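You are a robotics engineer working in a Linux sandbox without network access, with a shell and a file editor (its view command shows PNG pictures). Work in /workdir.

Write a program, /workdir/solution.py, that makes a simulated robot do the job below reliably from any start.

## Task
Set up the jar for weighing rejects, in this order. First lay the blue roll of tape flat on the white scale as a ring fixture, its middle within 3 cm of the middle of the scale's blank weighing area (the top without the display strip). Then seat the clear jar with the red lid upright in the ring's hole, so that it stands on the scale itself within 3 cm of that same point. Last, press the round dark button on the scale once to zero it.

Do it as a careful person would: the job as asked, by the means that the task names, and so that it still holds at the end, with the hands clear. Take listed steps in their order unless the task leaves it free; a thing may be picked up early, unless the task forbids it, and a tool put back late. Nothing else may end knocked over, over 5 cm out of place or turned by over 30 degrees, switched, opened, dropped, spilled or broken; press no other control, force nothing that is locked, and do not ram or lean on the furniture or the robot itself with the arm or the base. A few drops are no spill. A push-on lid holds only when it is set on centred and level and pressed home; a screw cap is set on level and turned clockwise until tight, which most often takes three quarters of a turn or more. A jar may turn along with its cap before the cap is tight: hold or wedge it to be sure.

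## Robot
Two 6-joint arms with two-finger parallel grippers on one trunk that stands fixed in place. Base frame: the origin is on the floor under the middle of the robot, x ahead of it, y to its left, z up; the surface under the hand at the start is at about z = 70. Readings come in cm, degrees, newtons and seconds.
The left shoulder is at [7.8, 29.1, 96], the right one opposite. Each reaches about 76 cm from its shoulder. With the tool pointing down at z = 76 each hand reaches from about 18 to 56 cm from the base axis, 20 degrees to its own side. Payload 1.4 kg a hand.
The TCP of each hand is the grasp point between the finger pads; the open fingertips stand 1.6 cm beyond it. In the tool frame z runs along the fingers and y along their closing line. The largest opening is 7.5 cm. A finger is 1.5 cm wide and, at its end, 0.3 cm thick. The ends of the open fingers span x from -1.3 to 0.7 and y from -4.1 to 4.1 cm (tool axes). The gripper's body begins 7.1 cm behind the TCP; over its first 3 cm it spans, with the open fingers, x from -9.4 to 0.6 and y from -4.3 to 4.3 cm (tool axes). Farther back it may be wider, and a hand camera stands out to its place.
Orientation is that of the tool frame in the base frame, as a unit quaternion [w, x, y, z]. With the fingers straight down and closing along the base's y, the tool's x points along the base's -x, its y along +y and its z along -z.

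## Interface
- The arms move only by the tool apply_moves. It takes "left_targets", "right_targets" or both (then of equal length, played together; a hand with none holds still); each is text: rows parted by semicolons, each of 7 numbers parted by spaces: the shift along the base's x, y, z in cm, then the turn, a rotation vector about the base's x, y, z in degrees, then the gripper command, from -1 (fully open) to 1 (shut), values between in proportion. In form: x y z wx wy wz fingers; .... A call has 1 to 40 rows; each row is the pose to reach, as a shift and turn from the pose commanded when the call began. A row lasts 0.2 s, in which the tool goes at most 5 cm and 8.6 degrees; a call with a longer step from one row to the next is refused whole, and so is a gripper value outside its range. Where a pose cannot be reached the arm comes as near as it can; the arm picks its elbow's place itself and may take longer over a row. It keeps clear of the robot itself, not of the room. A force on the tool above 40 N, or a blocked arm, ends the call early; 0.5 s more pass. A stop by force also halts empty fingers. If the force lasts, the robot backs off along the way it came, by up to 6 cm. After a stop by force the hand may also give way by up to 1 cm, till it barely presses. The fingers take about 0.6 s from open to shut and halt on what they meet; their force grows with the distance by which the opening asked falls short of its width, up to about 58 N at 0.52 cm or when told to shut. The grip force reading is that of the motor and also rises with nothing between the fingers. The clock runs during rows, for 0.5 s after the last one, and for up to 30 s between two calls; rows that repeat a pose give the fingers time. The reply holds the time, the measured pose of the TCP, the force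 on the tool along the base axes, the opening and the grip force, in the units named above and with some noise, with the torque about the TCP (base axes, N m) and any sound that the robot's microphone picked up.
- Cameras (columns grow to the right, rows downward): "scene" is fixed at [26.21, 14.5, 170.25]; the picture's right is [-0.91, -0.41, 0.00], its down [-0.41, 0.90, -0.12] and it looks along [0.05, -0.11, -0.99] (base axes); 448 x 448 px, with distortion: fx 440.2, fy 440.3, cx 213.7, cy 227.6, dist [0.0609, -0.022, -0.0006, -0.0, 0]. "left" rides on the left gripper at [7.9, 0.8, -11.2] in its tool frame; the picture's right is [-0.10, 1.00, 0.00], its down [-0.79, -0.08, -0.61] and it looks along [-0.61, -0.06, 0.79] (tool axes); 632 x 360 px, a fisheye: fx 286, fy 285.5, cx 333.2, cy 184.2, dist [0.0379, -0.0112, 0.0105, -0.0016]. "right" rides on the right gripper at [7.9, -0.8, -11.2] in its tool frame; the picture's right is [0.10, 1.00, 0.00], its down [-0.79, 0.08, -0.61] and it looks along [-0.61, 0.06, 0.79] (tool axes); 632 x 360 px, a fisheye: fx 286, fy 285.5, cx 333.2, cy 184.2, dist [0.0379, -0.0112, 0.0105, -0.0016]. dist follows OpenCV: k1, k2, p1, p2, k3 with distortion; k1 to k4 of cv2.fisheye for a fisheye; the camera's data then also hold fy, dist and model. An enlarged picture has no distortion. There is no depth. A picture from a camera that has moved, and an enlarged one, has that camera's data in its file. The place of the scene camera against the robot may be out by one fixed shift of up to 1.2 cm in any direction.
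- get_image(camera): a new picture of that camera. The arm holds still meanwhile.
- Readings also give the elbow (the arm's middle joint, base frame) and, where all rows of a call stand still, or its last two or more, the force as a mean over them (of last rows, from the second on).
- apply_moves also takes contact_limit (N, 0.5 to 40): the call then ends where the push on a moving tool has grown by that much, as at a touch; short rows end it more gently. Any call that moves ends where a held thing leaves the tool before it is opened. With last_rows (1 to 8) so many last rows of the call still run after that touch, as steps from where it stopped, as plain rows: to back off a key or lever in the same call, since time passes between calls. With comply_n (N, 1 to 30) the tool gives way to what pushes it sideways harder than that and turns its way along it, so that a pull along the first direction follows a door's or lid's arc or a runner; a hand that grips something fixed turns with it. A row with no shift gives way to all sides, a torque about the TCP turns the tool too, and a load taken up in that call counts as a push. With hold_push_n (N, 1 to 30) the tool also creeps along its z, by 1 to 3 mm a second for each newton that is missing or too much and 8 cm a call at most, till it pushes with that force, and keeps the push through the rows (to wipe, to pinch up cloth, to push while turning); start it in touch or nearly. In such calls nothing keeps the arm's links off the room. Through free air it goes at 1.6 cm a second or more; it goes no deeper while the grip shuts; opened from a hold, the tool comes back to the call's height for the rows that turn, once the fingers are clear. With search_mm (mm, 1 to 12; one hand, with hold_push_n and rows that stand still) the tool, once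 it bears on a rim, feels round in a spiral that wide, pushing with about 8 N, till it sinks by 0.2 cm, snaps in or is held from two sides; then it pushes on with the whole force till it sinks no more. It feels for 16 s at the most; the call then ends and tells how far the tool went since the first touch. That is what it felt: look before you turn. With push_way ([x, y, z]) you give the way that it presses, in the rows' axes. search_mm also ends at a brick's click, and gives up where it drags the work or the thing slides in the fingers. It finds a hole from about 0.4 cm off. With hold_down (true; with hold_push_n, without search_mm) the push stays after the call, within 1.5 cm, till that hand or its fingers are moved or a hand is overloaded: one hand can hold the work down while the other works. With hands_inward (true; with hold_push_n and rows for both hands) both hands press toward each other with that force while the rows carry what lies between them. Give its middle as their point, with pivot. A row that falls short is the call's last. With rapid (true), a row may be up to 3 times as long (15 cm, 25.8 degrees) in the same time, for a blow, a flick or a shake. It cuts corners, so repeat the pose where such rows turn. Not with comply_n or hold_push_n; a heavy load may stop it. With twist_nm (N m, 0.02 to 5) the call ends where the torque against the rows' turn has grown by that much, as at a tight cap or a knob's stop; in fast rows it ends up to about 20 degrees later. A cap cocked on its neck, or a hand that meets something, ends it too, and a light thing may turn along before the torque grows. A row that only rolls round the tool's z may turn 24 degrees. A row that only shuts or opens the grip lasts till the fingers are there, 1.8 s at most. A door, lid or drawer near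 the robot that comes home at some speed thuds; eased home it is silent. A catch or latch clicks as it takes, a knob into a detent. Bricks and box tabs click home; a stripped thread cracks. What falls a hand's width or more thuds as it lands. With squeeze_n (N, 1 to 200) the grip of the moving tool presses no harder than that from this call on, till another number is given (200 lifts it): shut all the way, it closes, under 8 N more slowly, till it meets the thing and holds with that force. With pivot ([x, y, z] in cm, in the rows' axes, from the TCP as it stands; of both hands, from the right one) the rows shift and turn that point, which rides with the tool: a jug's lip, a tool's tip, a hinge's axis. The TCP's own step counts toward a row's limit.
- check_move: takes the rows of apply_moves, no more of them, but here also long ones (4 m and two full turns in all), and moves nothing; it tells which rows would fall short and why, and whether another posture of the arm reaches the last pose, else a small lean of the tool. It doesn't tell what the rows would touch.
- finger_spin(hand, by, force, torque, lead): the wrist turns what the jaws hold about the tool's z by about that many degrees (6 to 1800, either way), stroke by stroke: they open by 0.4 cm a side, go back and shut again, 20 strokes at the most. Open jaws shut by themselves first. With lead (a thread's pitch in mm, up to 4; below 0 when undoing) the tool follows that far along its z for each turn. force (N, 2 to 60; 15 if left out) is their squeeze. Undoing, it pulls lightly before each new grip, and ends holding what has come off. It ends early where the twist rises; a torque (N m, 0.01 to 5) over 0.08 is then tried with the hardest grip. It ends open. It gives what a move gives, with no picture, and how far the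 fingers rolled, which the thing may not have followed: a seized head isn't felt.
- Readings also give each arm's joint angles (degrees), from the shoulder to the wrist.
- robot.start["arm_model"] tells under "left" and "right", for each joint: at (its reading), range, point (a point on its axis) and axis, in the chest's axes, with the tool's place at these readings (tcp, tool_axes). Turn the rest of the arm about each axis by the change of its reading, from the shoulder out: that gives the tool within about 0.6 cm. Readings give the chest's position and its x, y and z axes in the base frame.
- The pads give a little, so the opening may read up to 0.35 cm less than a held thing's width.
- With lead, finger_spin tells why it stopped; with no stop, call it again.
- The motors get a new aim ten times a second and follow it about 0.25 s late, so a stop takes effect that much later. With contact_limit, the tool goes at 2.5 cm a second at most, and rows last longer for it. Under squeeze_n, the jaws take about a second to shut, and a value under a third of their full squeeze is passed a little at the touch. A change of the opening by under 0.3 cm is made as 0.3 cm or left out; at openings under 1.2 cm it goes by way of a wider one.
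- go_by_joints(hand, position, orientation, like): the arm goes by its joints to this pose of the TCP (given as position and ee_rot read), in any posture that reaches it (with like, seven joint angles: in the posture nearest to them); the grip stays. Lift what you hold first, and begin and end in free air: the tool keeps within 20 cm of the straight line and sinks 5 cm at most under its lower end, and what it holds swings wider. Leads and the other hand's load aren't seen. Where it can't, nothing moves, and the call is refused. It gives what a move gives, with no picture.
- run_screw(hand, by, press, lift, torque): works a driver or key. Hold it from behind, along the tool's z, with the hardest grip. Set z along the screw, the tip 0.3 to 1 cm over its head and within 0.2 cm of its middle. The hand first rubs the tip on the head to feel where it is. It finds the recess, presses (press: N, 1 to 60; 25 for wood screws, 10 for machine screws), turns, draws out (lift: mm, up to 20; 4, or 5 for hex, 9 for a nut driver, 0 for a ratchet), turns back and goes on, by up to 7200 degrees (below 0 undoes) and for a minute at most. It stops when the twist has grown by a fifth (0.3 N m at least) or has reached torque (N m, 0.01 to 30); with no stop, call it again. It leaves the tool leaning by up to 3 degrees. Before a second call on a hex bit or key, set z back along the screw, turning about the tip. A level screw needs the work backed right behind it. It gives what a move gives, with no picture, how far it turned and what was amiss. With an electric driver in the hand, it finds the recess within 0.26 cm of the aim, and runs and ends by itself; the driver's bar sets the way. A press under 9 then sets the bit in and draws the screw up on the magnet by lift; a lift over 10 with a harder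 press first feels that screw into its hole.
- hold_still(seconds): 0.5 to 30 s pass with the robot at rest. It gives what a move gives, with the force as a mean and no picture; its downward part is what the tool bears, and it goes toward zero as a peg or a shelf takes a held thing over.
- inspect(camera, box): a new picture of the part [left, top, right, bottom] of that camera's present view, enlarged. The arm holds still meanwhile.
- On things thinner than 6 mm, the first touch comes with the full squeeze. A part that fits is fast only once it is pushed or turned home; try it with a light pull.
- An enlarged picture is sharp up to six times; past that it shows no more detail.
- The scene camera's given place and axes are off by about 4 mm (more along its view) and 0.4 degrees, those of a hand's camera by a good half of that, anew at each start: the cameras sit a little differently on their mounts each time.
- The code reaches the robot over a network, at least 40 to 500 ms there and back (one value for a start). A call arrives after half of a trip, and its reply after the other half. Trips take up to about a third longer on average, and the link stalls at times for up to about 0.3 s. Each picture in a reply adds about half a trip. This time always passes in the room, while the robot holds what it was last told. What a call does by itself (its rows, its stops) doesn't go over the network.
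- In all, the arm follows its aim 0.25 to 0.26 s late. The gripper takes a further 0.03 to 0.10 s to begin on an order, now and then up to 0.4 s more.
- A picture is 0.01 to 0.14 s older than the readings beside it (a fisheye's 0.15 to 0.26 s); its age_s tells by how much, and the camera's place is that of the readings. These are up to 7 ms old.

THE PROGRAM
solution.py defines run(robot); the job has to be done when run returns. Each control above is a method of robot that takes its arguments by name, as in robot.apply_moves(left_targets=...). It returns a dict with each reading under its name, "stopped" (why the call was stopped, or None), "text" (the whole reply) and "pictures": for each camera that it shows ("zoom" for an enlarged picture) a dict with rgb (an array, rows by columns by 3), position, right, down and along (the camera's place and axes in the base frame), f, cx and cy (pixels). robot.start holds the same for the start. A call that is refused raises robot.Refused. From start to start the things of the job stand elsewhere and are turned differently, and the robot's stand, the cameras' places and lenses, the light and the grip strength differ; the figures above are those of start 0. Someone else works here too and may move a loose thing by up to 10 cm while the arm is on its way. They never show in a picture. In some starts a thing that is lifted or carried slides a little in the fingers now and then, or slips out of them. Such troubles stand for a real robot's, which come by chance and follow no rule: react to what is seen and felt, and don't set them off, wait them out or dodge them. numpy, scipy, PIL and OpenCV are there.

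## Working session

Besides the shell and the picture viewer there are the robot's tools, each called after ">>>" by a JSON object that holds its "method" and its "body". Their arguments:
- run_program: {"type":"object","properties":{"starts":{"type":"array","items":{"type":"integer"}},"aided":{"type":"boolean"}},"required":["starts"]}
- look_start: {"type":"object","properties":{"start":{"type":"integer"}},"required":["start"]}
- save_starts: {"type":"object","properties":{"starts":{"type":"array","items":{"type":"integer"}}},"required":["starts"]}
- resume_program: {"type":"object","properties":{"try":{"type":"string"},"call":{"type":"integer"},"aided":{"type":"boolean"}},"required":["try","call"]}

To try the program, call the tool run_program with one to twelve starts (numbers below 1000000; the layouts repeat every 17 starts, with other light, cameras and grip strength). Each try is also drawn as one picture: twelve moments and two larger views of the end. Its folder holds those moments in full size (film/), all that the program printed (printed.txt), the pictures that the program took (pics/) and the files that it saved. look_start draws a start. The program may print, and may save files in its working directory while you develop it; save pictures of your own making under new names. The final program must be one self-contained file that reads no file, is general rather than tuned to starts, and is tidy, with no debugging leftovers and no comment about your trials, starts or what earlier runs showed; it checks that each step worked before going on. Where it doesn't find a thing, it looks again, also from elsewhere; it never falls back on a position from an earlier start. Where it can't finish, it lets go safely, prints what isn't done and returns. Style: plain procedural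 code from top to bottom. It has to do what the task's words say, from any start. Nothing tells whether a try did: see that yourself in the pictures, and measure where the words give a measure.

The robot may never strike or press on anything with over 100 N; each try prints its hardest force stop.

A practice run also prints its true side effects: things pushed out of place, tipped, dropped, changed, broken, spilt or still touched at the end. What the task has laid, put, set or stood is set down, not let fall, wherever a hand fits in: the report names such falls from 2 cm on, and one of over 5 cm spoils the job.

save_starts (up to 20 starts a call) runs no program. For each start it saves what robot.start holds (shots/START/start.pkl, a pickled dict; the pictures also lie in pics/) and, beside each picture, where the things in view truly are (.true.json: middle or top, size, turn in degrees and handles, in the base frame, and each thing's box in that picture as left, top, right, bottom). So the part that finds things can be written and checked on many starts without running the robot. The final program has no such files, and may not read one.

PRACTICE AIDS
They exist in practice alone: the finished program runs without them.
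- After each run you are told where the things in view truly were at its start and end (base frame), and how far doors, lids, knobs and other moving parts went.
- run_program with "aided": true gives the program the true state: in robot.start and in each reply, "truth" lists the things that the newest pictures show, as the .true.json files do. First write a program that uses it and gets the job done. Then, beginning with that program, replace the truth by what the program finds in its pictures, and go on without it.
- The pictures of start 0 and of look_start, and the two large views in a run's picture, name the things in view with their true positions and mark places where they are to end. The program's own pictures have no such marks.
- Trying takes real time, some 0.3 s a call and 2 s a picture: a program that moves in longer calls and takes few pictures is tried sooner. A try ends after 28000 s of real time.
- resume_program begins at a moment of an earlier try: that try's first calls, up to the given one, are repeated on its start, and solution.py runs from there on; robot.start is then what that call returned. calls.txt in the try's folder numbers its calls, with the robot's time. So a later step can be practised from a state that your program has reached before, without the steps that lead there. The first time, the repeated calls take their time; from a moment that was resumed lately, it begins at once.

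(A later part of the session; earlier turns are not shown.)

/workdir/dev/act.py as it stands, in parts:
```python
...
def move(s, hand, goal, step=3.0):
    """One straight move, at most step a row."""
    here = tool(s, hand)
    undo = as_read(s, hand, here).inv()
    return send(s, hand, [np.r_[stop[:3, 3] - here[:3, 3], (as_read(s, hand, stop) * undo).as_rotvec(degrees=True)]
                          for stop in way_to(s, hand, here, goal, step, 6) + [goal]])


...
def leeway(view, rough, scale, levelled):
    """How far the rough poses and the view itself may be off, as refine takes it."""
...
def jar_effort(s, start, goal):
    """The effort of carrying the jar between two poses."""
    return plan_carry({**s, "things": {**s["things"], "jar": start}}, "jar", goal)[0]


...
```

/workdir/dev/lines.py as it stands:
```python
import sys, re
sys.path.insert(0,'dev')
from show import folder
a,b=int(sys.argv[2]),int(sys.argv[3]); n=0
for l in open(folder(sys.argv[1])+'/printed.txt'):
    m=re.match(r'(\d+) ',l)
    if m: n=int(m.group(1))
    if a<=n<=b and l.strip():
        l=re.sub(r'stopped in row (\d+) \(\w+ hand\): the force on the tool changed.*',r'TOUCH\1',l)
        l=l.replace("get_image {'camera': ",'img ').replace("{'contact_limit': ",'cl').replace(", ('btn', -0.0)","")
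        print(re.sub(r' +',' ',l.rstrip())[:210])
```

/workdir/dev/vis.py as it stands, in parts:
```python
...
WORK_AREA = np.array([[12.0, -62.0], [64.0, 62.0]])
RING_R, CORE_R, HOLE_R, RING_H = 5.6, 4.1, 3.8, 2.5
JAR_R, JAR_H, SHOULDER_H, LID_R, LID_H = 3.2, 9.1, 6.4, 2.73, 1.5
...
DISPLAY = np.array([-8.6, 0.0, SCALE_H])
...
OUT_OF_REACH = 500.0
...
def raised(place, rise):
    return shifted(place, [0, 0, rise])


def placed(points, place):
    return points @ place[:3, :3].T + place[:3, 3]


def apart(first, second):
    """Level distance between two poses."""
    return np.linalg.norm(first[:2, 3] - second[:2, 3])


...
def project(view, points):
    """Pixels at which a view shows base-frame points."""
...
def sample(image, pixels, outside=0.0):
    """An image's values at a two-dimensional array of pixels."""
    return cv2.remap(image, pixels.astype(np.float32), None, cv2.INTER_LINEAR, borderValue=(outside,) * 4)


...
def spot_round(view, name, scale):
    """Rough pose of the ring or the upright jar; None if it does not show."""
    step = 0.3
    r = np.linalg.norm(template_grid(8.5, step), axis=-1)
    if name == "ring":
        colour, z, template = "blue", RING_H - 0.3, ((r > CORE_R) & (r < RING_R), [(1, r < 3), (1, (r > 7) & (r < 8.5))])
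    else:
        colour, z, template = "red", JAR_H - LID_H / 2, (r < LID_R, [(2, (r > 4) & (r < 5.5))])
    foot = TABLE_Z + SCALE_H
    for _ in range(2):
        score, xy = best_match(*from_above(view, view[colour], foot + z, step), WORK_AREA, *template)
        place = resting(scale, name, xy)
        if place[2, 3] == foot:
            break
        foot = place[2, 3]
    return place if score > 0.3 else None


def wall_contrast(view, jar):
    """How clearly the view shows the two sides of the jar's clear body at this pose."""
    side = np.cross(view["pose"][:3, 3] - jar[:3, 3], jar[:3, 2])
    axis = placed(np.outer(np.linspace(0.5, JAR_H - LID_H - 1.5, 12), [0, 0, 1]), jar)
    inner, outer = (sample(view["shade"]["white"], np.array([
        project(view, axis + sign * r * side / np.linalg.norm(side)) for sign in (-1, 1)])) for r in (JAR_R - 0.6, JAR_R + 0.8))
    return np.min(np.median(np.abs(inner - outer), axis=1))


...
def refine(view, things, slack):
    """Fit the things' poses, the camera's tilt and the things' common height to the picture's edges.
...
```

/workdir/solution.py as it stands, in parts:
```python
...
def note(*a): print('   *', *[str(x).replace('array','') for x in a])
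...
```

```bash
cd /workdir && sed -n 1,420p dev/act.py
```

```text
# ---- Arms ----

def bearing(s, hand, place):
    """Direction from the hand's shoulder to a pose."""
    return heading(place[:2, 3] - s["arms"][hand]["point"][0][:2])


def hand_tilt(s, hand, place):
    """How the hand truly tilts against its readings at a pose; the tilt swings round with the arm."""
    return turn([0, 0, bearing(s, hand, place)]) @ s["tilt"][hand]


def tool(s, hand):
    """The hand's pose, corrected by the tilt seen in its pictures."""
    w, *xyz = s["reading"][hand + "_ee_rot"]
    read = pose(s["reading"][hand + "_position"], Rotation.from_quat([*xyz, w]).as_rotvec(degrees=True))
    return shifted(read, 0, hand_tilt(s, hand, read))


def as_read(s, hand, place):
    """The orientation that the readings give when the hand is truly at this pose."""
    return Rotation.from_matrix(shifted(place, 0, -hand_tilt(s, hand, place))[:3, :3])


def pointing_down(position, yaw):
    return pose(position, [0, 0, yaw]) @ pose(0, [0, 180, 0])


def send(s, hand, rows, **options):
    """Run rows of shifts and turns. Gives whether they ran to their end."""
    fingers = 1 - 2 * s["opening"][hand] / FULL_OPENING
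    text = "; ".join(" ".join(f"{value:.3f}" for value in (*row, fingers)) for row in rows)
    s["reading"] = s["robot"].apply_moves(**{hand + "_targets": text}, **options)
    return not s["reading"]["stopped"]


def way_to(s, hand, here, goal, step, turn_step):
    """Poses on the straight way to the goal, at most these steps apart. A wide turn passes an untwisted wrist."""
    keys, shift = [here, goal], goal[:3, 3] - here[:3, 3]
    if askew(here, goal) > 120:
        keys.insert(1, pointing_down(0, bearing(s, hand, shifted(here, shift / 2))))
    turns = Rotation.from_matrix([key[:3, :3] for key in keys])
    sweep = np.degrees((turns[1:] * turns[:-1].inv()).magnitude())
    count = int(np.clip(np.ceil(max(np.linalg.norm(shift) / step, len(sweep) * sweep.max() / turn_step)), 1, 39))
    parts = np.arange(1, count + 1) / count
    spins = Slerp(np.linspace(0, 1, len(keys)), turns)(parts).as_rotvec(degrees=True)
    return [pose(here[:3, 3] + part * shift, spin) for part, spin in zip(parts, spins)]


def move(s, hand, goal, step=3.0):
    """One straight move, at most step a row."""
    here = tool(s, hand)
    undo = as_read(s, hand, here).inv()
    return send(s, hand, [np.r_[stop[:3, 3] - here[:3, 3], (as_read(s, hand, stop) * undo).as_rotvec(degrees=True)]
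                          for stop in way_to(s, hand, here, goal, step, 6) + [goal]])


def settle(s, hand, goal, within, step=3.0):
    """Come to rest at a pose. Small errors of height are left, as the joints' friction makes reversals coarse."""
    aim = goal
    for _ in range(4):
        if not move(s, hand, aim, step):
            return False
        here = tool(s, hand)
        above = here[2, 3] - goal[2, 3]
        if apart(here, goal) < within and abs(above) < 0.5 + within:
            return True
        aim = raised(goal, above - 0.05) if abs(above) < 0.5 else goal
    return apart(here, goal) < within + 0.5 and abs(above) < 1.5


def lower(s, hand, stops):
    """Go slowly down through these poses. False if something holds the hand up on the way."""
    return all(move(s, hand, stop, step=0.6) and tool(s, hand)[2, 3] < stop[2, 3] + 1.0 for stop in stops)


def touch_down(s, hand, stalls):
    """Go on down in small steps until something bears the hand, so that this many steps in a row stall."""
    heights = [tool(s, hand)[2, 3]]
    while len(heights) < 30 and send(s, hand, [[0, 0, -0.6, 0, 0, 0]] * 2):
        heights.append(tool(s, hand)[2, 3])
        if len(heights) > stalls and heights[-1 - stalls] - heights[-1] < 0.25:
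            return


def set_fingers(s, hand, opening, **options):
    s["opening"][hand] = opening
    send(s, hand, np.zeros((4, 6)), **options)


def holds(s, hand):
    """Whether the fingers, short of being shut, press on something."""
    return 0 < s["opening"][hand] < s["reading"][hand + "_opening"] and s["reading"][hand + "_gripper_force"] > 3


def holds_well(s, hand, name):
    """Whether they stand as far apart as the thing is thick where it was to be taken."""
    return holds(s, hand) and abs(s["reading"][hand + "_opening"] - GRIP_WIDTH[name]) < 0.5


def park(s, hand, lookout=LOOKOUTS[0]):
    """Lift the hand clear and take it to its own side of the table, open."""
    here = tool(s, hand)
    if here[2, 3] < TABLE_Z + 14:
        move(s, hand, raised(here, TABLE_Z + 16 - here[2, 3]), step=2.0)
    s["opening"][hand] = FULL_OPENING
    goal = pointing_down(np.multiply(lookout, [1, SIDE[hand], 1]), 0)
    if apart(here, goal) > 3 or here[2, 3] < goal[2, 3] - 3:
        settle(s, hand, goal, 2.5, step=4.0)


# ---- Choosing a hand and a grip ----

def overreach(hand, place):
    """How far a pose lies on the other arm's side, beyond the strip that the two share."""
    return max(0.0, -SIDE[hand] * place[1, 3] - SHARED_STRIP)


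def strain(s, hand, place):
    """How near its joint limits and the other arm the arm comes at this pose: 0 at ease, OUT_OF_REACH at the most."""
    model = s["arms"][hand]
    angles, (low, high) = np.array(model["at"], float), np.array(model["range"]).T
    position, rotation = place[:3, 3] - s["reading"]["chest position"], as_read(s, hand, place).as_matrix()
    for _ in range(20):
        link, points, axes = np.eye(4), [], []
        steps = turn(np.array(model["axis"]) * (angles - model["at"])[:, None])
        for point, axis, step in zip(np.array(model["point"]), model["axis"], steps):
            points.append(placed(point, link))
            axes.append(link[:3, :3] @ axis)
            link[:3, 3], link[:3, :3] = placed(point - step @ point, link), link[:3, :3] @ step
        tcp, axes = placed(np.array(model["tcp"]), link), np.array(axes)
        spin = Rotation.from_matrix(rotation @ model["tool_axes"] @ link[:3, :3].T).as_rotvec()
        error = np.r_[position - tcp, 15 * spin]
        if np.linalg.norm(error) < 0.1:
            cramped = np.maximum(JOINT_MARGINS - np.minimum(angles - low, high - angles), 0)
            return min(np.sum(cramped) + overreach(hand, place) ** 2, OUT_OF_REACH)
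        jacobian = np.r_[np.cross(axes, tcp - points).T, 15 * axes.T]
        change = np.degrees(jacobian.T @ np.linalg.solve(jacobian @ jacobian.T + np.eye(6), error))
        angles = np.clip(angles + np.clip(change, -25, 25), low, high)
    return OUT_OF_REACH


def crowding(things, place, opening):
    """Effort for how far the hand at this pose comes within a safe distance of the things."""
    half = opening / 2 + 0.4
    hull = [[0, side * half, z] for side in (-1, 1) for z in (TIP, 0)]
    hull += [[x, side * (half + 1.2), -3.5] for side in (-1, 1) for x in (0.6, -3.5)]
    hull += [[x, y, -7.1] for x in (0.6, -4.4, -9.4) for y in (-5.5, 0, 5.5)] + [[7.9, 0, -9.0], [10.0, 0, -10.0]]
    points, total = placed(np.array(hull), place), 0.0
    for name, thing in things.items():
        x, y, z = placed(points, np.linalg.inv(thing)).T
        if name == "scale":
            gaps = np.maximum(beside_scale(thing, points), z - SCALE_H + 1.5)
        else:
            gaps = np.maximum(np.hypot(x, y) - RADIUS[name], np.maximum(z - HEIGHT[name], -z))
        intrusion = max(0.0, 1.5 - np.min(gaps))
        total += 40 * intrusion * (1 + intrusion)
    return total


def setbacks(s, hand, place):
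    """Added effort for a pose like those at which the hand has failed, so that another way is tried."""
    return sum(25 + 25 * (askew(failed, place) < 30) for failed in s["failed at"][hand] if apart(failed, place) < 4)


def backed_off(place, grip, distance):
    """The hand's pose short of a grip: back along its fingers, or close to an upright thing along that one's axis."""
    if is_upright(place) and distance < FIRST_LOOK:
        return place @ pose([0, 0, distance]) @ grip
    return place @ grip @ pose([0, 0, -distance])


def best_turn(s, hand, name, place, grip):
    """The thing's pose, turned about its own axis as suits this grip best: (effort, pose)."""
    others = {n: p for n, p in s["things"].items() if n != name and (n == "scale" or apart(p, place) > 3)}
    best = (OUT_OF_REACH, place)
    for yaw in range(0, 360, 15):
        turned = place @ pose(0, [0, 0, yaw])
        hand_pose = turned @ grip
        twist = abs((heading(hand_pose[:, 1]) + 90 - bearing(s, hand, hand_pose)) % 360 - 180)
        if twist < 135 and hand_pose[2, 2] < -0.5:
            effort = 0.25 * twist + 100 * abs(hand_pose[2, 1]) + crowding(others, hand_pose, GRIP_OPENING[name])
            effort += setbacks(s, hand, hand_pose)
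            for distance in (0, 8 if is_upright(place) else FIRST_LOOK):
                effort += strain(s, hand, backed_off(turned, grip, distance)) if effort < best[0] else 0
            best = min(best, (effort, turned), key=lambda choice: choice[0])
    return best


def plan_carry(s, name, goal):
    """How a thing is best taken to the goal: (effort, (hand, grip)), or (OUT_OF_REACH, None)."""
    place = s["things"][name]
    leans = LEANS[name] if is_upright(place) else (50, -50) if is_upright(goal) else (90, -90)
    best = (OUT_OF_REACH, None)
    for hand in HANDS:
        for lean in leans:
            for aside in (-1, 1) if name == "ring" else (0,):
                grip = pose([0, 0, GRIP_HEIGHT[name]], [0, 180 - lean, 0])
                grip = grip @ pose([PAD_OFFSET[name], aside * (RING_R + HOLE_R) / 2, 0])
                effort, turned = best_turn(s, hand, name, place, grip)
                effort += lean if is_upright(place) else 0
                if effort < best[0]:
                    end_effort, end = best_turn(s, hand, name, goal, grip)
                    way = way_to(s, hand, turned @ grip, end @ grip, 15, 30)
                    effort += end_effort + 0.2 * max(strain(s, hand, raised(stop, 7)) for stop in way)
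                    best = min(best, (effort, (hand, np.linalg.inv(place) @ turned @ grip)), key=lambda choice: choice[0])
    note('plan', name, round(best[0]), best[1] and best[1][0], *(place @ best[1][1])[:3, 1:].T if best[1] else ())
    return best


# ---- Looking ----

def look(s, camera):
    """A new view, with what is known of that camera's errors taken out."""
    view = {**make_view(s["robot"].get_image(camera=camera)["pictures"][camera]), "camera": camera}
    if camera in HANDS:
        here, mounts = tool(s, camera), s["mounts"][camera]
        view = tilted({**view, "pivot": here[:3, 3]}, hand_tilt(s, camera, here)[:2])
        mount = measure_mount(view, here) if s["reading"][camera + "_opening"] > FULL_OPENING - 0.05 else None
        if mount is not None:
            mounts.append(mount)
        if mounts:
            view["pose"] = shifted(view["pose"], here[:3, :3] @ np.median(mounts, axis=0))
    return view


def leeway(view, rough, scale, levelled):
    """How far the rough poses and the view itself may be off, as refine takes it."""
    slack = {"scale": [50, 50, 0, 0, 0, 50], "ring": [50, 50, 0, 0, 0, 0], "jar": [50, 50, 0, 0, 0, 0]}
    if view["camera"] not in HANDS:
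        return {**slack, "view": [0, 0, 1.0]}
    if "ring" in rough and scale is not None and -1 < beside_scale(scale, rough["ring"][:3, 3]) < RING_R:
        slack["ring"][2:5] = 1, 8, 8
    if "ring" in rough and "jar" in rough and apart(rough["jar"], rough["ring"]) < RING_R + 1:
        slack["jar"][2:5] = 2, 15, 15
    tilt = 0 if list(rough) == ["jar"] else 0.7 if levelled else 4
    return {**slack, "view": [tilt, tilt, 0.4]}


def locate(s, view, names):
    """Poses of the scale and the named things, as far as the view fixes them. Also learns a hand's tilt."""
    camera, known, levelled = view["camera"], s["things"].get("scale"), view["camera"] in s["levelled"]
    sight = 2 * (view["pose"][2, 3] - TABLE_Z) if levelled else np.inf
    spotted = spot_scale(view, known)
    wanted = [*names] if spotted is None else ["scale", *names]
    while True:
        scale = spotted if "scale" in wanted else known
        rough = {name: scale if name == "scale" else spot_round(view, name, scale) for name in wanted}
        rough = {name: place for name, place in rough.items() if place is not None and apart(place, view["pose"]) < sight}
        found, tilt, firmness = refine(view, rough, leeway(view, rough, scale, levelled)) if rough else ({}, (0, 0), {})
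        if "jar" in found and (askew(found["jar"], rough["jar"]) > 25 or found["jar"][2, 3] < TABLE_Z - 1.5):
            firmness["jar"] = 0
        weak = [name for name in found if firmness[name] < LEAST_FIRMNESS[name]]
        if not weak:
            break
        note('weak', [(n, rough[n][:3, 3], round(firmness[n], 2)) for n in weak])
        wanted.remove(min(weak, key=lambda name: firmness[name] / LEAST_FIRMNESS[name]))
    view = tilted(view, tilt)
    if "scale" in found and known is None:
        found["scale"] = face_scale(view, found["scale"])
    if camera in HANDS:
        s["tilt"][camera] += turn([0, 0, -bearing(s, camera, tool(s, camera))]) @ [*tilt, 0]
        if firmness.get("scale", 0) > 0.4:
            s["levelled"].add(camera)
        if "jar" in names and "jar" not in found:
            found["jar"] = spot_lying(view, scale, {**s["things"], **found}.get("ring"), s["things"].get("jar"))
    found = {name: place for name, place in found.items() if place is not None}
    note(camera, s["tilt"].get(camera, ''), {n: (p[:3, 3], round(heading(p[:, 0]), 1) if n == 'scale' else round(np.degrees(np.arccos(min(p[2, 2], 1)))), round(firmness.get(n, 0), 2)) for n, p in found.items()})
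    return found


def survey(s):
    """Find all three things anew with the hands out of the way, from further lookouts if one is missing."""
    s["things"] = s.pop("seen from close by", {})
    for lookout in LOOKOUTS:
        for hand in HANDS:
            park(s, hand, lookout)
        for camera in ("scene", *HANDS):
            s["things"] = {**locate(s, look(s, camera), ("ring", "jar")), **s["things"]}
        if len(s["things"]) == 3:
            return True
    return False


def check_grip(s, view, name, grip):
    """The grip as the hand's picture shows it now, since things can slide in the fingers."""
    here = tool(s, view["camera"])
    place = here @ np.linalg.inv(grip)
    if name == "jar":
        note('held', name, grip[2, 3] + lid_drop(view, place))
        return raised(grip, lid_drop(view, place)) if grip[2, 2] < -0.9 else grip
    found, _, firmness = refine(view, {name: place}, {"view": [0, 0, 0], name: [2, 2, 2, 5, 5, 0]})
    note('held', name, *(np.linalg.inv(here) @ found[name])[:3, 2:].T, round(firmness[name], 2))
    return np.linalg.inv(found[name]) @ here if firmness[name] > 0.2 else grip


def reads_zero(s):
    """Whether the display's figures are as short as "0 g", in an enlarged picture."""
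    scale, step = s["things"]["scale"], 0.05
    view = look(s, "scene")
    pixel = np.clip(project(view, placed(DISPLAY, scale))[0], 38, np.subtract(view["red"].shape[::-1], 39))
    box = np.r_[pixel - 38, pixel + 38].astype(int).tolist()
    view = make_view(s["robot"].inspect(camera="scene", box=box)["pictures"]["zoom"])
    cells = np.stack(np.meshgrid(np.arange(-0.6, 0.6, step), np.arange(-3.4, 3.4, step), [0.0]), -1)[:, :, 0]
    patch = sample(view["shade"]["grey"], project(view, placed(DISPLAY + cells.reshape(-1, 3), scale)).reshape(*cells.shape[:2], 2))
    ink = cv2.morphologyEx(patch, cv2.MORPH_BLACKHAT, np.ones((11, 1), np.uint8)).max(axis=1)
    length = np.ptp(np.flatnonzero(ink >= 0.5 * ink.max())) * step
    note('display', length, ink.max())
    return 2.3 < length < 3.5


# ---- Steps of the job ----

def pick(s, hand, name, grip):
    """Home in on a thing with the hand's camera and take hold of it. Gives the grip as it came out, or None."""
    place, clear = s["things"][name], HEIGHT[name] + TIP - GRIP_HEIGHT[name]
    for distance, within, surprise in ((FIRST_LOOK, 1.5, 7), (clear + 3.5, 0.6, 2.5), (clear + 1.6, 0.3, 1.2)):
        if not settle(s, hand, backed_off(place, grip, distance), within):
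            return None
        seen = locate(s, look(s, hand), ("ring", "jar")).get(name)
        if seen is None and distance == FIRST_LOOK:
            continue
        if seen is None or apart(seen @ grip, place @ grip) > surprise or is_upright(seen) != is_upright(place):
            if seen is not None and is_upright(seen) != is_upright(place):
                s["seen from close by"] = {name: seen}
            return None
        place, s["opening"][hand] = seen, GRIP_OPENING[name]
    hover, *stops = (backed_off(place, grip, distance) for distance in (clear + 0.6, clear / 2, 0))
    if not settle(s, hand, hover, 0.2) or not lower(s, hand, stops):
        return None
    note('before grip', tool(s, hand)[:3, 3] - (place @ grip)[:3, 3])
    set_fingers(s, hand, GRIP_WIDTH[name] - GRIP_BITE, squeeze_n=SQUEEZE[name])
    if not holds_well(s, hand, name):
        set_fingers(s, hand, GRIP_OPENING[name])
        return None
    s["things"][name], here = place, tool(s, hand)
    centred = here @ pose([0, (np.linalg.inv(here) @ place @ grip)[1, 3], 0])
    return np.linalg.inv(place) @ centred


def gaps_to_others(s, name, points):
    """For each of the other things, how far the points lie beside it."""
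    return {other: beside_scale(place, points) if other == "scale"
            else np.linalg.norm(points[:, :2] - place[:2, 3], axis=1) - RADIUS[other]
            for other, place in s["things"].items() if other != name}


def free_spot(s, name, place):
    """The first pose on bare table on the straight way from a place back to where the thing came from."""
    way = np.linspace([*place[:2, 3], TABLE_Z], s["homes"][name][:3, 3], 60)
    free = np.min(list(gaps_to_others(s, name, way).values()), axis=0) > RADIUS[name] + 0.5
    return pose(way[np.argmax(free) if free.any() else -1])


def travel_rises(s, name, places):
    """How far a carried thing is raised from these poses, so that it goes low and ramps over what it passes."""
    slant = np.hypot(places[:, 2, 0], places[:, 2, 1])
    heights = np.full(len(places), TABLE_Z)
    for other, gaps in gaps_to_others(s, name, places[:, :3, 3] + places[:, :3, 2] * HEIGHT[name] / 2).items():
        gaps = np.maximum(gaps - RADIUS[name] - slant * HEIGHT[name] / 2 - 2, 0)
        if gaps.min() == 0:
            heights = np.maximum(heights, s["things"][other][2, 3] + HEIGHT[other] - 0.6 * gaps)
    return heights + CLEARANCE[name] + slant * RADIUS[name] - places[:, 2, 3]


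def bring_over(s, hand, name, grip, goal):
    """Lift the held thing and take it to above the goal in short legs. False once it slips or the arm falls short."""
    stops = np.array([tool(s, hand), *way_to(s, hand, tool(s, hand), goal @ grip, 5, 30)])
    width, slide = s["reading"][hand + "_opening"], 0
    for stop, rise in zip(stops, travel_rises(s, name, stops @ np.linalg.inv(grip))):
        if not move(s, hand, raised(stop, rise + max(slide, 0)), step=1.0) or s["reading"][hand + "_opening"] < width - 0.15:
            return False
        slide = check_grip(s, look(s, hand), name, grip)[2, 3] - grip[2, 3]
        if slide > 1.2 or apart(tool(s, hand), stop) > 3.5 or askew(tool(s, hand), stop) > 12:
            return False
    return holds(s, hand)


def set_down(s, hand, name, grip, goal, onto=None):
    """Take the held thing to the goal and lower it there. Gives whether it got down.

    onto names the thing that the goal lies on; the hand's camera then homes in on that.
    """
    goal, rim = best_turn(s, hand, name, goal, grip)[1].copy(), RING_H if onto == "ring" else 0
    if not bring_over(s, hand, name, grip, goal):
        return False
    rise = rim + CLEARANCE[name]
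    for back in (0, 7, -7) if onto else ():
        if back and not settle(s, hand, raised(goal, rise) @ grip @ pose([back, 0, 0]), 1.0, step=2.0):
            return False
        view = look(s, hand)
        grip = check_grip(s, view, name, grip)
        seen = locate(s, view, ("ring",) if rim else ())
        if onto in seen:
            goal[:3, 3] = seen["ring"][:3, 3] if rim else placed(PAN, seen["scale"])
            if back and not settle(s, hand, raised(goal, rise) @ grip, 1.0, step=2.0):
                return False
            break
        if back < 0:
            return False
    for _ in range(3):
        if not settle(s, hand, raised(goal, rim + 1.8) @ grip, 0.3):
            return False
        view = look(s, hand)
        grip = check_grip(s, view, name, grip)
        if rim:
            goal[:3, 3] = locate(s, view, ("ring",)).get("ring", goal)[:3, 3]
        if (onto and not holds_well(s, hand, name)) or not settle(s, hand, raised(goal, rim + 0.9) @ grip, 0.2):
            return False
        if lower(s, hand, [raised(goal, rise) @ grip for rise in np.linspace(rim + 0.2, 0.2, 5 if rim else 1)]):
            note('down', tool(s, hand)[:3, 3] - (goal @ grip)[:3, 3])
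            return True
        note('held up', tool(s, hand)[:3, 3] - (goal @ grip)[:3, 3])
        if not holds_well(s, hand, name):
            return False
    return False
```

```bash
cd /workdir && sed -n 420,600p dev/act.py; cat dev/wrap.py
```

```text
def let_go(s, hand, opening, lowered=False):
    """Open the fingers, once what they hold stands on something, and draw back a little."""
    if holds(s, hand):
        touch_down(s, hand, stalls=1 if lowered else 3)
    set_fingers(s, hand, opening)
    move(s, hand, raised(tool(s, hand), 2.0), step=1.0)


def put_aside(s, hand, name, grip):
    """Lower the held thing at the nearest free spot, or where it lay if it is not upright. Gives whether it got down."""
    for _ in range(3):
        if not holds(s, hand):
            break
        grip = check_grip(s, look(s, hand), name, grip)
        place = tool(s, hand) @ np.linalg.inv(grip)
        spot = free_spot(s, name, place) if is_upright(place) else s["things"][name]
        if apart(spot, place) < 0.5:
            break
        if set_down(s, hand, name, grip, spot):
            return True
    return False


def carry(s, name, goal, onto=None):
    """Move a thing to the goal, or else put it down on the way. Gives whether it was set down at the goal."""
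    _, plan = plan_carry(s, name, goal)
    if plan is None:
        return False
    hand, at_grip = plan[0], s["things"][name] @ plan[1]
    if overreach(hand, at_grip) or overreach(hand, goal):
        park(s, HANDS[1 - HANDS.index(hand)], LOOKOUTS[1])
    grip = pick(s, hand, name, plan[1])
    if grip is None:
        s["failed at"][hand].append(at_grip)
        return False
    arrived = set_down(s, hand, name, check_grip(s, look(s, hand), name, grip), goal, onto) and holds(s, hand)
    if not arrived and holds_well(s, hand, name):
        s["failed at"][hand] += [at_grip, tool(s, hand)]
    let_go(s, hand, GRIP_OPENING[name], lowered=arrived or put_aside(s, hand, name, grip))
    return arrived


def jar_effort(s, start, goal):
    """The effort of carrying the jar between two poses."""
    return plan_carry({**s, "things": {**s["things"], "jar": start}}, "jar", goal)[0]


def stand_up(s):
    """Stand the fallen jar on a spot known to be free. If it lies awkwardly for that, first lay it there another way."""
    jar, ring, choices = s["things"]["jar"], s["things"]["ring"], []
    middle = jar @ pose([0, 0, JAR_H / 2])
    for spot in (free_spot(s, "jar", middle), *s["homes"].values()):
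        effort = apart(spot, middle) + jar_effort(s, spot, ring) + OUT_OF_REACH * (apart(spot, ring) < RING_R + JAR_H / 2)
        choices.append((effort + jar_effort(s, jar, spot), spot, spot))
        for yaw in heading(-spot[:, 3]) + np.array([-70, 0, 70]):
            laid = lying(spot[:3, 3] + [0, 0, JAR_R], yaw) @ pose([0, 0, (JAR_H - LID_H) / 2])
            choices.append((effort + 40 + jar_effort(s, jar, laid) + jar_effort(s, laid, spot), laid, spot))
    _, goal, s["homes"]["jar"] = min(choices, key=lambda choice: choice[0])
    carry(s, "jar", goal)


def plan_press(s):
    """The hand that best reaches the button, and its pose at the touch."""
    button, others = placed(BUTTON, s["things"]["scale"]), {name: s["things"][name] for name in RADIUS}
    choices = []
    for hand, twist in itertools.product(HANDS, range(-90, 91, 15)):
        goal = pointing_down(button + [0, 0, TIP], bearing(s, hand, pose(button)) + twist)
        effort = 0.25 * abs(twist) + crowding(others, goal, 0) + setbacks(s, hand, goal)
        choices.append((effort + strain(s, hand, goal) + strain(s, hand, raised(goal, 10)), hand, goal))
    return min(choices, key=lambda choice: choice[0])[1:]


def press_button(s, hand, goal):
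    """Home in on the button and press it once with shut fingers. Gives whether it clicked."""
    s["opening"][hand], sightings = 0, 0
    for rise, within in ((12, 1.5), (4.5, 0.6), (2.2, 0.3)):
        if not settle(s, hand, raised(goal, rise), within):
            return False
        seen = locate(s, look(s, hand), ("ring",))
        if "scale" in seen:
            goal[:3, 3], sightings = placed(BUTTON, seen["scale"]) + [0, 0, TIP], sightings + 1
    if sightings < 2 or not settle(s, hand, raised(goal, 1.0), 0.2):
        return False
    going, clicked = move(s, hand, raised(goal, -1.0), step=0.6), False
    for _ in range(6):
        clicked = "click" in str(s["reading"].get("heard"))
        note('press', tool(s, hand)[:3, 3] - goal[:3, 3])
        going = going and send(s, hand, [[0, 0, -0.6, 0, 0, 0]] * 2)
        if clicked or not going:
            break
    clicked |= "click" in str(s["reading"].get("heard"))
    move(s, hand, raised(goal, 12))
    return clicked


def arrange(s):
    """Bring the ring and then the jar to their places, looking anew after each move. Gives the trouble, if any."""
    done = s["done"]
    for moves_left in range(MOST_MOVES, -1, -1):
        if not survey(s):
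            return "there is no sign of the " + " and the ".join(sorted(set(HEIGHT) - set(s["things"])))
        scale, ring, jar = (s["things"][name] for name in ("scale", "ring", "jar"))
        pan = pose(placed(PAN, scale))
        s.setdefault("homes", {name: pose([*s["things"][name][:2, 3], TABLE_Z]) for name in RADIUS})
        done["jar"] &= is_upright(jar) and apart(jar, ring) < 1.2 and max(apart(ring, pan), apart(jar, pan)) < 2.5
        if done["jar"]:
            return None
        done["ring"] &= apart(ring, pan) < 1.8
        if not moves_left:
            return "too many moves have failed"
        in_the_way = min(apart(jar, pan), apart(jar, ring)) < RING_R + JAR_R + 1
        if not is_upright(jar):
            stand_up(s)
        elif done["ring"]:
            done["jar"] = carry(s, "jar", ring, onto="ring")
        elif in_the_way:
            carry(s, "jar", s["homes"]["jar"])
        else:
            done["ring"] = carry(s, "ring", pan, onto="scale")


def zero_scale(s):
    """Press the button; again only if it neither clicked nor zeroed the display. Gives the trouble, if any."""
    for _ in range(3):
        hand, goal = plan_press(s)
        s["done"]["button"] = press_button(s, hand, goal)
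        if not survey(s):
            return "something is out of sight after the press"
        s["done"]["button"] |= reads_zero(s)
        if s["done"]["button"]:
            return None
        s["failed at"][hand].append(goal)
    return "the button does not answer"


def run(robot):
    s = {"robot": robot, "reading": robot.start, "arms": robot.start["arm_model"], "things": {}, "levelled": set(),
         "opening": dict.fromkeys(HANDS, FULL_OPENING), "tilt": {hand: np.zeros(3) for hand in HANDS},
         "mounts": {hand: [] for hand in HANDS}, "failed at": {hand: [] for hand in HANDS},
         "done": dict.fromkeys(STEPS, False)}
    try:
        trouble = arrange(s) or zero_scale(s) or arrange(s)
    except robot.Refused as refusal:
        trouble = f"the robot refused a call ({refusal})"
        for hand in HANDS:
            with contextlib.suppress(robot.Refused):
                let_go(s, hand, FULL_OPENING)
                park(s, hand)
    undone = [text for step, text in STEPS.items() if not s["done"][step]]
    print(f"Stopped, as {trouble}. Not done: {', '.join(undone) or 'the last check'}." if trouble else "Done.")


import pickle as _pickle
np.set_printoptions(precision=2, suppress=True, linewidth=220, legacy='1.25')
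def note(*a): print('   *', *[str(x).replace('array','') for x in a])
class _Log:
    def __init__(self, robot):
        self.r = robot; self.start = robot.start; self.Refused = robot.Refused; self.log = [('start', {}, robot.start)]
    def __getattr__(self, name):
        f = getattr(self.r, name)
        def call(**kw):
            r = f(**kw); self.log.append((name, kw, r)); n = len(self.log) - 1
            if name == 'apply_moves':
                h = 'left' if 'left_targets' in kw else 'right'
                rows = kw[h + '_targets'].split(';')
                print(n, 't%.1f' % r['time'], h[0], len(rows), 'by', np.array(rows[-1].split(), float), {k: v for k, v in kw.items() if 'targets' not in k} or '', '->', np.array(r[h + '_position']), 'F', r[h + '_wrist_force'], 'op', r[h + '_opening'], r[h + '_gripper_force'], r['stopped'] or '', [(k, v) for k, v in r.items() if 'sound' in k or 'heard' in k] or '')
            else:
                tr = [(t['name'][-4:], t['centre'], t['tilt']) for t in r.get('truth', []) if t['name'] in ('masking tape', 'reject jar')] + [('btn', t['now']) for t in r.get('truth', []) if 'tare' in t['name']]
                print(n, name, kw, tr or '')
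            return r
        return call
_run = run
def run(robot):
    w = _Log(robot)
    try: _run(w)
    finally:
        for n, kw, r in w.log:
            for p in r.get('pictures', {}).values(): p['rgb'] = cv2.imencode('.png', p['rgb'])[1]
        _pickle.dump(w.log, open('log.pkl', 'wb'))
        print(' ' * 3000)
```

```bash
cd /workdir && cat dev/brief.sh; sh dev/brief.sh 23_52 0 70 | cut -c1-220
```

```text
python dev/lines.py $1 $2 $3 | grep -v -e '\* lying' -e weak -e "^ \* scene" -e "'scene'" | sed -e "s/('tape'[^)]*), //" -e "s/'scale.*'jar'/'jar'/" -e "s/{'scale.*/-/" -e 's/F \[[^]]*\] //' | cut -c1-140
1 t2.0 l 7 by [-1.27 23.75 -0.72 0.46 0.12 0.23 -1. ] -> [31.16 32.05 94.95] op 7.5 0.1
2 t3.4 r 4 by [-1.34 -9.54 -3.08 -0.34 -0.12 -0. -1. ] -> [ 31.05 -32.06 94.95] op 7.5 0.0
4 img 'left'} [(' jar', [33.0, 11.0, 74.4], 0)]
 * left [1.27 0.92 0. ] {'jar': (([34.37, 11. , 70.06]), 0, 1.0)}
5 img 'right'} [(' jar', [33.0, 11.0, 74.4], 0)]
 * right [ 0.65 -1.9 0. ] {'jar': (([33.76, 10.96, 70.25]), 0, 0.73)}
 * plan ring 1 right [0.26 0.97 0. ] [ 0. -0. -1.] [ 41.1 -42.21 72.35]
6 t7.4 r 7 by [ 10.05 -10.15 -8.6 -0.3 1.66 -14.65 -1. ] -> [ 40.94 -41.96 86.72] op 7.5 0.1
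7 img 'right'} [(' jar', [33.0, 11.0, 74.4], 0)]
 * right [ 0.83 -1.81 0. ] -
8 t9.4 r 5 by [ 0.24 -0.25 -9.04 -0.27 0.6 -0.75 -0.23] -> [ 41.69 -42.39 77.95] op 4.59 0.0
9 img 'right'} [(' jar', [33.0, 11.0, 74.4], 0)]
 * right [ 0.95 -1.61 0. ] {'ring': (([ 42.96, -37.77, 70.03]), 0, 0.74)}
10 t10.7 r 2 by [-0.52 0.24 -2.22 0.14 0.49 0.06 -0.23] -> [ 41.06 -42.19 75.65] op 4.59 0.0
11 img 'right'} [(' jar', [33.0, 11.0, 74.4], 0)]
 * right [ 0.94 -1.57 0. ] {'ring': (([ 42.93, -37.78, 70.01]), 0, 0.63)}
12 t12.1 r 2 by [ 0.07 0.03 -0.94 -0.15 -0.08 0.18 -0.23] -> [ 40.91 -42.12 74.62] op 4.59 0.0
13 t13.1 r 2 by [ 0.22 -0.04 -0.05 -0.12 -0.67 -0.05 -0.23] -> [ 41.25 -42.19 74.44] op 4.59 0.0
14 t14.6 r 4 by [-0.12 0.03 -1.33 0.13 0.34 0.06 -0.23] -> [ 40.91 -42.15 73.15] op 4.59 0.1
15 t15.8 r 3 by [ 0.22 -0.01 -1.04 -0.1 -0.55 0.18 -0.23] -> [ 41.42 -42.23 72.13] op 4.59 0.1
 * before grip [ 0.29 -0.07 0.02]
16 t18.2 r 4 by [0. 0. 0. 0. 0. 0. 0.71] {'squeeze_n': 30} -> [ 41.35 -42.14 72.15] op 1.82 27.0
17 img 'right'} [(' jar', [33.0, 11.0, 74.4], 0)]
 * held ring [-0. 0. -1.] [-0.7 4.53 2.16] 0.52
18 t20.1 r 5 by [0. 0. 3.21 0. 0. 0. 0.71] -> [ 40.69 -41.99 74.16] op 1.82 27.2
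19 img 'right'} [(' jar', [33.0, 11.0, 74.4], 0)]
 * held ring [-0. 0. -1.] [-0.75 4.59 2.19] 0.57
20 t22.7 r 6 by [ 0.96 4.21 1.24 -0.38 -1.47 5.75 0.71] -> [ 41.84 -37.99 75.6 ] op 1.74 26.9
21 img 'right'} [(' jar', [33.0, 11.0, 74.4], 0)]
 * held ring [-0.01 -0.01 -1. ] [-0.43 4.65 2.75] 0.58
22 t24.8 r 6 by [0.11 4.57 0.41 0.22 0.29 5.36 0.71] -> [ 42.06 -33.5 76.05] op 1.71 26.8
23 img 'right'} [(' jar', [33.0, 11.0, 74.4], 0)]
 * held ring [-0.01 -0.01 -1. ] [-0.44 4.66 2.78] 0.6
24 t26.9 r 6 by [ 0.19 4.43 -0.01 -0.01 0.14 5.83 0.71] -> [ 42.11 -29.07 76.06] op 1.71 27.0
25 img 'right'} [(' jar', [33.0, 11.0, 74.4], 0)]
 * held ring [-0.01 -0.01 -1. ] [-0.41 4.65 2.74] 0.61
26 t29.1 r 6 by [ 0.44 4.36 1.28 -0.2 -0.15 5.61 0.71] -> [ 42.51 -24.83 77.3 ] op 1.71 26.6
27 img 'right'} [(' jar', [33.0, 11.0, 74.4], 0)]
 * held ring [-0.01 -0.01 -1. ] [-0.5 4.67 2.75] 0.6
28 t31.7 r 6 by [ 0.34 4.48 0.66 0.07 -0.18 5.61 0.71] -> [ 43.12 -20.24 78.68] op 1.6 29.4
29 img 'right'} [(' jar', [33.0, 11.0, 74.4], 0)]
 * held ring [-0.02 -0.01 -1. ] [-0.45 4.67 2.81] 0.61
30 t33.0 r 2 by [ 0. 0. -0.66 0. 0. 0. 0.71] -> [ 43.17 -20.22 78.1 ] op 1.6 29.0
31 img 'right'} [(' jar', [33.0, 11.0, 74.4], 0)]
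 * held ring [-0.02 -0.01 -1. ] [-0.42 4.67 2.81] 0.6
32 t35.1 r 6 by [ -2.15 -0.28 -0.08 -1.05 -0.63 -29.16 0.71] -> [ 40.83 -20.33 77.25] op 1.6 29.0
33 img 'right'} [(' jar', [33.0, 11.0, 74.4], 0)]
 * held ring [-0.02 -0.01 -1. ] [-0.37 4.66 2.79] 0.61
34 t37.1 r 6 by [ -1.9 -0.42 0.76 -0.82 -1.57 -29.36 0.71] -> [ 38.86 -20.82 78.11] op 1.6 29.6
35 img 'right'} [(' jar', [33.0, 11.0, 74.4], 0)]
 * held ring [-0.02 -0.01 -1. ] [-0.36 4.6 2.81] 0.58
36 t38.6 r 3 by [ 0.07 0.07 -3.46 0.64 -0.06 -0.21 0.71] -> [ 39.23 -20.76 75.2 ] op 1.57 27.1
37 t39.7 r 2 by [-0.3 0.01 -0.55 0.33 1.31 -0.02 0.71] -> [ 38.68 -20.84 74.55] op 1.57 27.3
38 img 'right'} [(' jar', [33.0, 11.0, 74.4], 0)]
 * held ring [-0.01 0. -1. ] [-0.3 4.57 3.3 ] 0.53
39 t41.0 r 2 by [ 0.42 -0. -0.38 1.18 -0.36 0.25 0.71] -> [ 39.08 -20.87 74.27] op 1.57 27.2
40 t42.2 r 3 by [ 0.02 0.03 -0.8 -0.03 0.01 0.51 0.71] -> [ 39.18 -20.81 73.54] op 1.54 26.9
 * down [0.08 0.03 0.27]
41 t43.2 r 2 by [ 0. 0. -0.6 0. 0. 0. 0.71] -> [ 39.21 -20.76 73.22] op 1.57 26.9
42 t44.3 r 2 by [ 0. 0. -0.6 0. 0. 0. 0.71] -> [ 39.21 -20.68 73.13] op 1.57 27.6
43 t46.4 r 4 by [ 0. 0. 0. 0. 0. 0. -0.23] -> [ 39.21 -20.7 73.17] op 4.56 0.2
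44 t47.6 r 3 by [ 0. 0. 2. 0. 0. 0. -0.23] -> [ 38.82 -20.77 73.58] op 4.56 0.1
45 t49.9 r 8 by [ 0. 0. 12.42 0. 0. 0. -0.23] -> [ 39.11 -20.75 86.03] op 4.56 0.0
46 t52.3 r 9 by [ -8.11 -11.25 8.97 1.29 0.82 45.05 -1. ] -> [ 31.5 -31.93 95.46] op 7.45 0.0
48 img 'left'} [(' jar', [33.0, 11.0, 74.4], 0)]
 * left [1.34 0.92 0. ] {'jar': (([34.38, 10.99, 70.01]), 0, 1.0)}
49 img 'right'} [(' jar', [33.0, 11.0, 74.4], 0)]
 * right [ 0.71 -2.01 0. ] {'jar': (([33.79, 10.63, 70.14]), 0, 0.81)}
 * plan ring 10 right [-0.87 0.5 0. ] [ 0. 0. -1.] [ 38.49 -15.81 72.26]
50 t57.1 r 11 by [ 6.99 16.12 -9.2 0.73 1.23 59.87 -1. ] -> [ 37.97 -15.98 86.6 ] op 7.45 0.0
51 img 'right'} [(' jar', [33.0, 11.0, 74.4], 0)]
 * right [ 0.45 -1.47 0. ] -
52 t59.0 r 4 by [ 0.27 0.19 -8.8 0.1 -0.98 0.52 -0.23] -> [ 38.81 -15.49 78.06] op 4.59 0.2
53 t60.0 r 2 by [-0.57 -0.3 -0.05 -0.62 0.72 -0. -0.23] -> [ 38.15 -15.81 77.73] op 4.59 0.1
54 img 'right'} [(' jar', [33.0, 11.0, 74.4], 0)]
 * right [ 0.12 -1.11 0. ] -
55 t62.4 r 6 by [ 0. 0. 8.27 0. 0. 0. -0.23] -> [ 37.72 -16.13 85.26] op 4.59 0.1
56 t65.4 r 12 by [ -6.72 -15.87 9.74 -0.26 -2.13 -60.3 -1. ] -> [ 31.15 -31.7 95.16] op 7.5 0.2
58 img 'left'} [(' jar', [33.0, 11.0, 74.4], 0)]
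 * left [1.3 0.89 0. ] {'jar': (([34.35, 11.02, 70.04]), 0, 0.97)}
59 img 'right'} [(' jar', [33.0, 11.0, 74.4], 0)]
 * right [ 0.64 -1.88 0. ] {'jar': (([33.84, 10.68, 70.05]), 0, 0.73)}
 * plan ring 2 right [0. 1. 0.] [ 0. 0. -1.] [ 36.67 -26.61 72.25]
60 t69.1 r 5 by [ 5.52 5.09 -8.9 -0.05 0.41 -0.8 -1. ] -> [ 36.52 -26.82 86.82] op 7.5 0.1
61 img 'right'} [(' jar', [33.0, 11.0, 74.4], 0)]
 * right [ 0.5 -1.88 0. ] -
62 t71.1 r 5 by [ 0.07 0.2 -9.16 -0.01 0.79 0.34 -0.23] -> [ 37.07 -26.62 77.88] op 4.7 0.1
63 img 'right'} [(' jar', [33.0, 11.0, 74.4], 0)]
 * right [ 0.44 -1.87 0. ] -
64 t72.5 r 2 by [-0.57 0.02 -2.18 0.16 0.55 0.11 -0.23] -> [ 36.53 -26.59 75.74] op 4.7 0.0
65 img 'right'} [(' jar', [33.0, 11.0, 74.4], 0)]
 * right [ 0.34 -1.88 0. ] -
66 t74.0 r 2 by [-0.08 0.01 -1.02 0.03 -0.12 0. -0.23] -> [ 36.47 -26.57 74.64] op 4.7 0.1
67 t75.4 r 4 by [-0.02 -0.01 -1.52 0.03 0.11 -0. -0.23] -> [ 36.42 -26.56 73.16] op 4.7 0.1
68 t76.7 r 3 by [ 0.03 -0.02 -1.04 0.03 -0.01 -0. -0.23] -> [ 36.44 -26.56 72.07] op 4.7 0.1
 * before grip [-0.01 0.02 -0.05]
69 t79.1 r 4 by [0. 0. 0. 0. 0. 0. 0.71] {'squeeze_n': 30} -> [ 36.44 -26.51 72.06] op 1.96 29.1
70 img 'right'} [(' jar', [33.0, 11.0, 74.4], 0)]
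 * held ring [ 0.01 -0. -1. ] [-0.72 4.62 2.09] 0.53
```

```bash
cd /workdir && mkdir -p dev/v4 && cp dev/vis.py dev/act.py dev/v4/ && cat > dev/build.sh <<'EOF'
cat /workdir/dev/vis.py /workdir/dev/act.py | grep -v '^\s*note(' > /workdir/solution.py
EOF
sh dev/build.sh && wc -l solution.py && awk 'length > 120 {print FILENAME": "FNR": "length": "$0}' solution.py; python -m pyflakes solution.py 2>&1 | head; python -m pycodestyle --max-line-length=120 solution.py 2>&1 | head -3; python - <<'EOF'
import ast,re
src=open('/workdir/solution.py').read()
tree=ast.parse(src)
names=[n.name for n in tree.body if isinstance(n,ast.FunctionDef)]
for n in tree.body:
    if isinstance(n,ast.Assign):
        for t in n.targets:
            names+= [e.id for e in ast.walk(t) if isinstance(e,ast.Name)]
for n in names:
    c=len(re.findall(r'\b'+n+r'\b',src))
    if c<2: print('unused',n)
for f in tree.body:
    if isinstance(f,ast.FunctionDef):
        st={};ld=set()
        for e in ast.walk(f):
            if isinstance(e,ast.Name):
                (ld.add(e.id) if isinstance(e.ctx,ast.Load) else st.setdefault(e.id,e.lineno))
            if isinstance(e,ast.arg): st.setdefault(e.arg,e.lineno)
        for k,v in st.items():
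            if k not in ld and k!='_': print(f.name,'never read:',k,v)
EOF
```

```text
1006 solution.py
solution.py: 174: 123:     return np.stack(np.meshgrid(*(np.arange(a - 8, b + 8, step) for a, b in WORK_AREA.T), [z], indexing="ij"), -1)[:, :, 0]
solution.py: 202: 121:         colour, z, template = "blue", RING_H - 0.3, ((r > CORE_R) & (r < RING_R), [(1, r < 3), (1, (r > 7) & (r < 8.5))])
solution.py: 220: 128:         project(view, axis + sign * r * side / np.linalg.norm(side)) for sign in (-1, 1)])) for r in (JAR_R - 0.6, JAR_R + 0.8))
solution.py: 654: 122:                     best = min(best, (effort, (hand, np.linalg.inv(place) @ turned @ grip)), key=lambda choice: choice[0])
solution.py: 696: 122:         rough = {name: place for name, place in rough.items() if place is not None and apart(place, view["pose"]) < sight}
solution.py: 748: 132:     patch = sample(view["shade"]["grey"], project(view, placed(DISPLAY + cells.reshape(-1, 3), scale)).reshape(*cells.shape[:2], 2))
solution.py: 812: 125:         if not move(s, hand, raised(stop, rise + max(slide, 0)), step=1.0) or s["reading"][hand + "_opening"] < width - 0.15:
solution.py: 867: 121:     """Lower the held thing at the nearest free spot, or where it lay if it is not upright. Gives whether it got down."""
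solution.py: 906: 121:     """Stand the fallen jar on a spot known to be free. If it lies awkwardly for that, first lay it there another way."""
solution.py: 910: 122:         effort = apart(spot, middle) + jar_effort(s, spot, ring) + OUT_OF_REACH * (apart(spot, ring) < RING_R + JAR_H / 2)
python3.13: No module named pyflakes
python3.13: No module named pycodestyle
unused run
```

```bash
cd /workdir && python - <<'EOF'
def sub(path, pairs):
    s=open(path).read()
    for a,b in pairs:
        assert s.count(a)==1,(a,s.count(a))
        s=s.replace(a,b)
    open(path,'w').write(s)
sub('dev/vis.py',[
('''    return np.stack(np.meshgrid(*(np.arange(a - 8, b + 8, step) for a, b in WORK_AREA.T), [z], indexing="ij"), -1)[:, :, 0]
''','''    xs, ys = (np.arange(low - 8, high + 8, step) for low, high in WORK_AREA.T)
    return np.stack(np.meshgrid(xs, ys, [z], indexing="ij"), -1)[:, :, 0]
'''),
('''        colour, z, template = "blue", RING_H - 0.3, ((r > CORE_R) & (r < RING_R), [(1, r < 3), (1, (r > 7) & (r < 8.5))])
    else:
        colour, z, template = "red", JAR_H - LID_H / 2, (r < LID_R, [(2, (r > 4) & (r < 5.5))])
''','''        colour, z = "blue", RING_H - 0.3
        inner, rims = (r > CORE_R) & (r < RING_R), [(1, r < 3), (1, (r > 7) & (r < 8.5))]
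    else:
        colour, z = "red", JAR_H - LID_H / 2
        inner, rims = r < LID_R, [(2, (r > 4) & (r < 5.5))]
'''),
('WORK_AREA, *template)','WORK_AREA, inner, rims)'),
('''    side = np.cross(view["pose"][:3, 3] - jar[:3, 3], jar[:3, 2])
''','''    side = np.cross(view["pose"][:3, 3] - jar[:3, 3], jar[:3, 2])
    sides = np.outer([-1, 1], side / np.linalg.norm(side))
'''),
('''    inner, outer = (sample(view["shade"]["white"], np.array([
        project(view, axis + sign * r * side / np.linalg.norm(side)) for sign in (-1, 1)])) for r in (JAR_R - 0.6, JAR_R + 0.8))
''','''    inner, outer = (sample(view["shade"]["white"], np.array([project(view, axis + r * way) for way in sides]))
                    for r in (JAR_R - 0.6, JAR_R + 0.8))
'''),
])
sub('dev/act.py',[
('''                    best = min(best, (effort, (hand, np.linalg.inv(place) @ turned @ grip)), key=lambda choice: choice[0])
''','''                    if effort < best[0]:
                        best = (effort, (hand, np.linalg.inv(place) @ turned @ grip))
'''),
('''            best = min(best, (effort, turned), key=lambda choice: choice[0])
''','''            if effort < best[0]:
                best = (effort, turned)
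'''),
('''        rough = {name: place for name, place in rough.items() if place is not None and apart(place, view["pose"]) < sight}
        found, tilt, firmness = refine(view, rough, leeway(view, rough, scale, levelled)) if rough else ({}, (0, 0), {})
''','''        rough = {name: place for name, place in rough.items()
                 if place is not None and apart(place, view["pose"]) < sight}
        found, tilt, firmness = refine(view, rough, leeway(view, rough, scale, levelled)) if rough else ({}, (0, 0), {})
'''),
('''    patch = sample(view["shade"]["grey"], project(view, placed(DISPLAY + cells.reshape(-1, 3), scale)).reshape(*cells.shape[:2], 2))
''','''    pixels = project(view, placed(DISPLAY + cells.reshape(-1, 3), scale))
    patch = sample(view["shade"]["grey"], pixels.reshape(*cells.shape[:2], 2))
'''),
('''        if not move(s, hand, raised(stop, rise + max(slide, 0)), step=1.0) or s["reading"][hand + "_opening"] < width - 0.15:
            return False
''','''        moved = move(s, hand, raised(stop, rise + max(slide, 0)), step=1.0)
        if not moved or s["reading"][hand + "_opening"] < width - 0.15:
            return False
'''),
('''"""Lower the held thing at the nearest free spot, or where it lay if it is not upright. Gives whether it got down."""''',
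 '''"""Lower the held thing at the nearest free spot, or where it lay if not upright. Gives whether it got down."""'''),
('''"""Stand the fallen jar on a spot known to be free. If it lies awkwardly for that, first lay it there another way."""''',
 '''"""Stand the fallen jar on a spot known to be free. If it lies awkwardly, first lay it there another way."""'''),
('''        effort = apart(spot, middle) + jar_effort(s, spot, ring) + OUT_OF_REACH * (apart(spot, ring) < RING_R + JAR_H / 2)
''','''        taken = apart(spot, ring) < RING_R + JAR_H / 2
        effort = apart(spot, middle) + jar_effort(s, spot, ring) + OUT_OF_REACH * taken
'''),
])
EOF
sh dev/build.sh && awk 'length > 120 {print FNR": "length": "$0}' solution.py; python -c "import solution; print('ok')"; grep -nE 'note|truth|pickle|open\(|imwrite|imread|print\(' solution.py; grep -n '#' solution.py
```

```text
ok
1016:    print(f"Stopped, as {trouble}. Not done: {', '.join(undone) or 'the last check'}." if trouble else "Done.")
17:# The things. The scale's x axis points away from its display.
32:# The hands.
49:# ---- Geometry ----
123:# ---- Pictures ----
453:# ---- Arms ----
564:# ---- Choosing a hand and a grip ----
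664:# ---- Looking ----
762:# ---- Steps of the job ----
```

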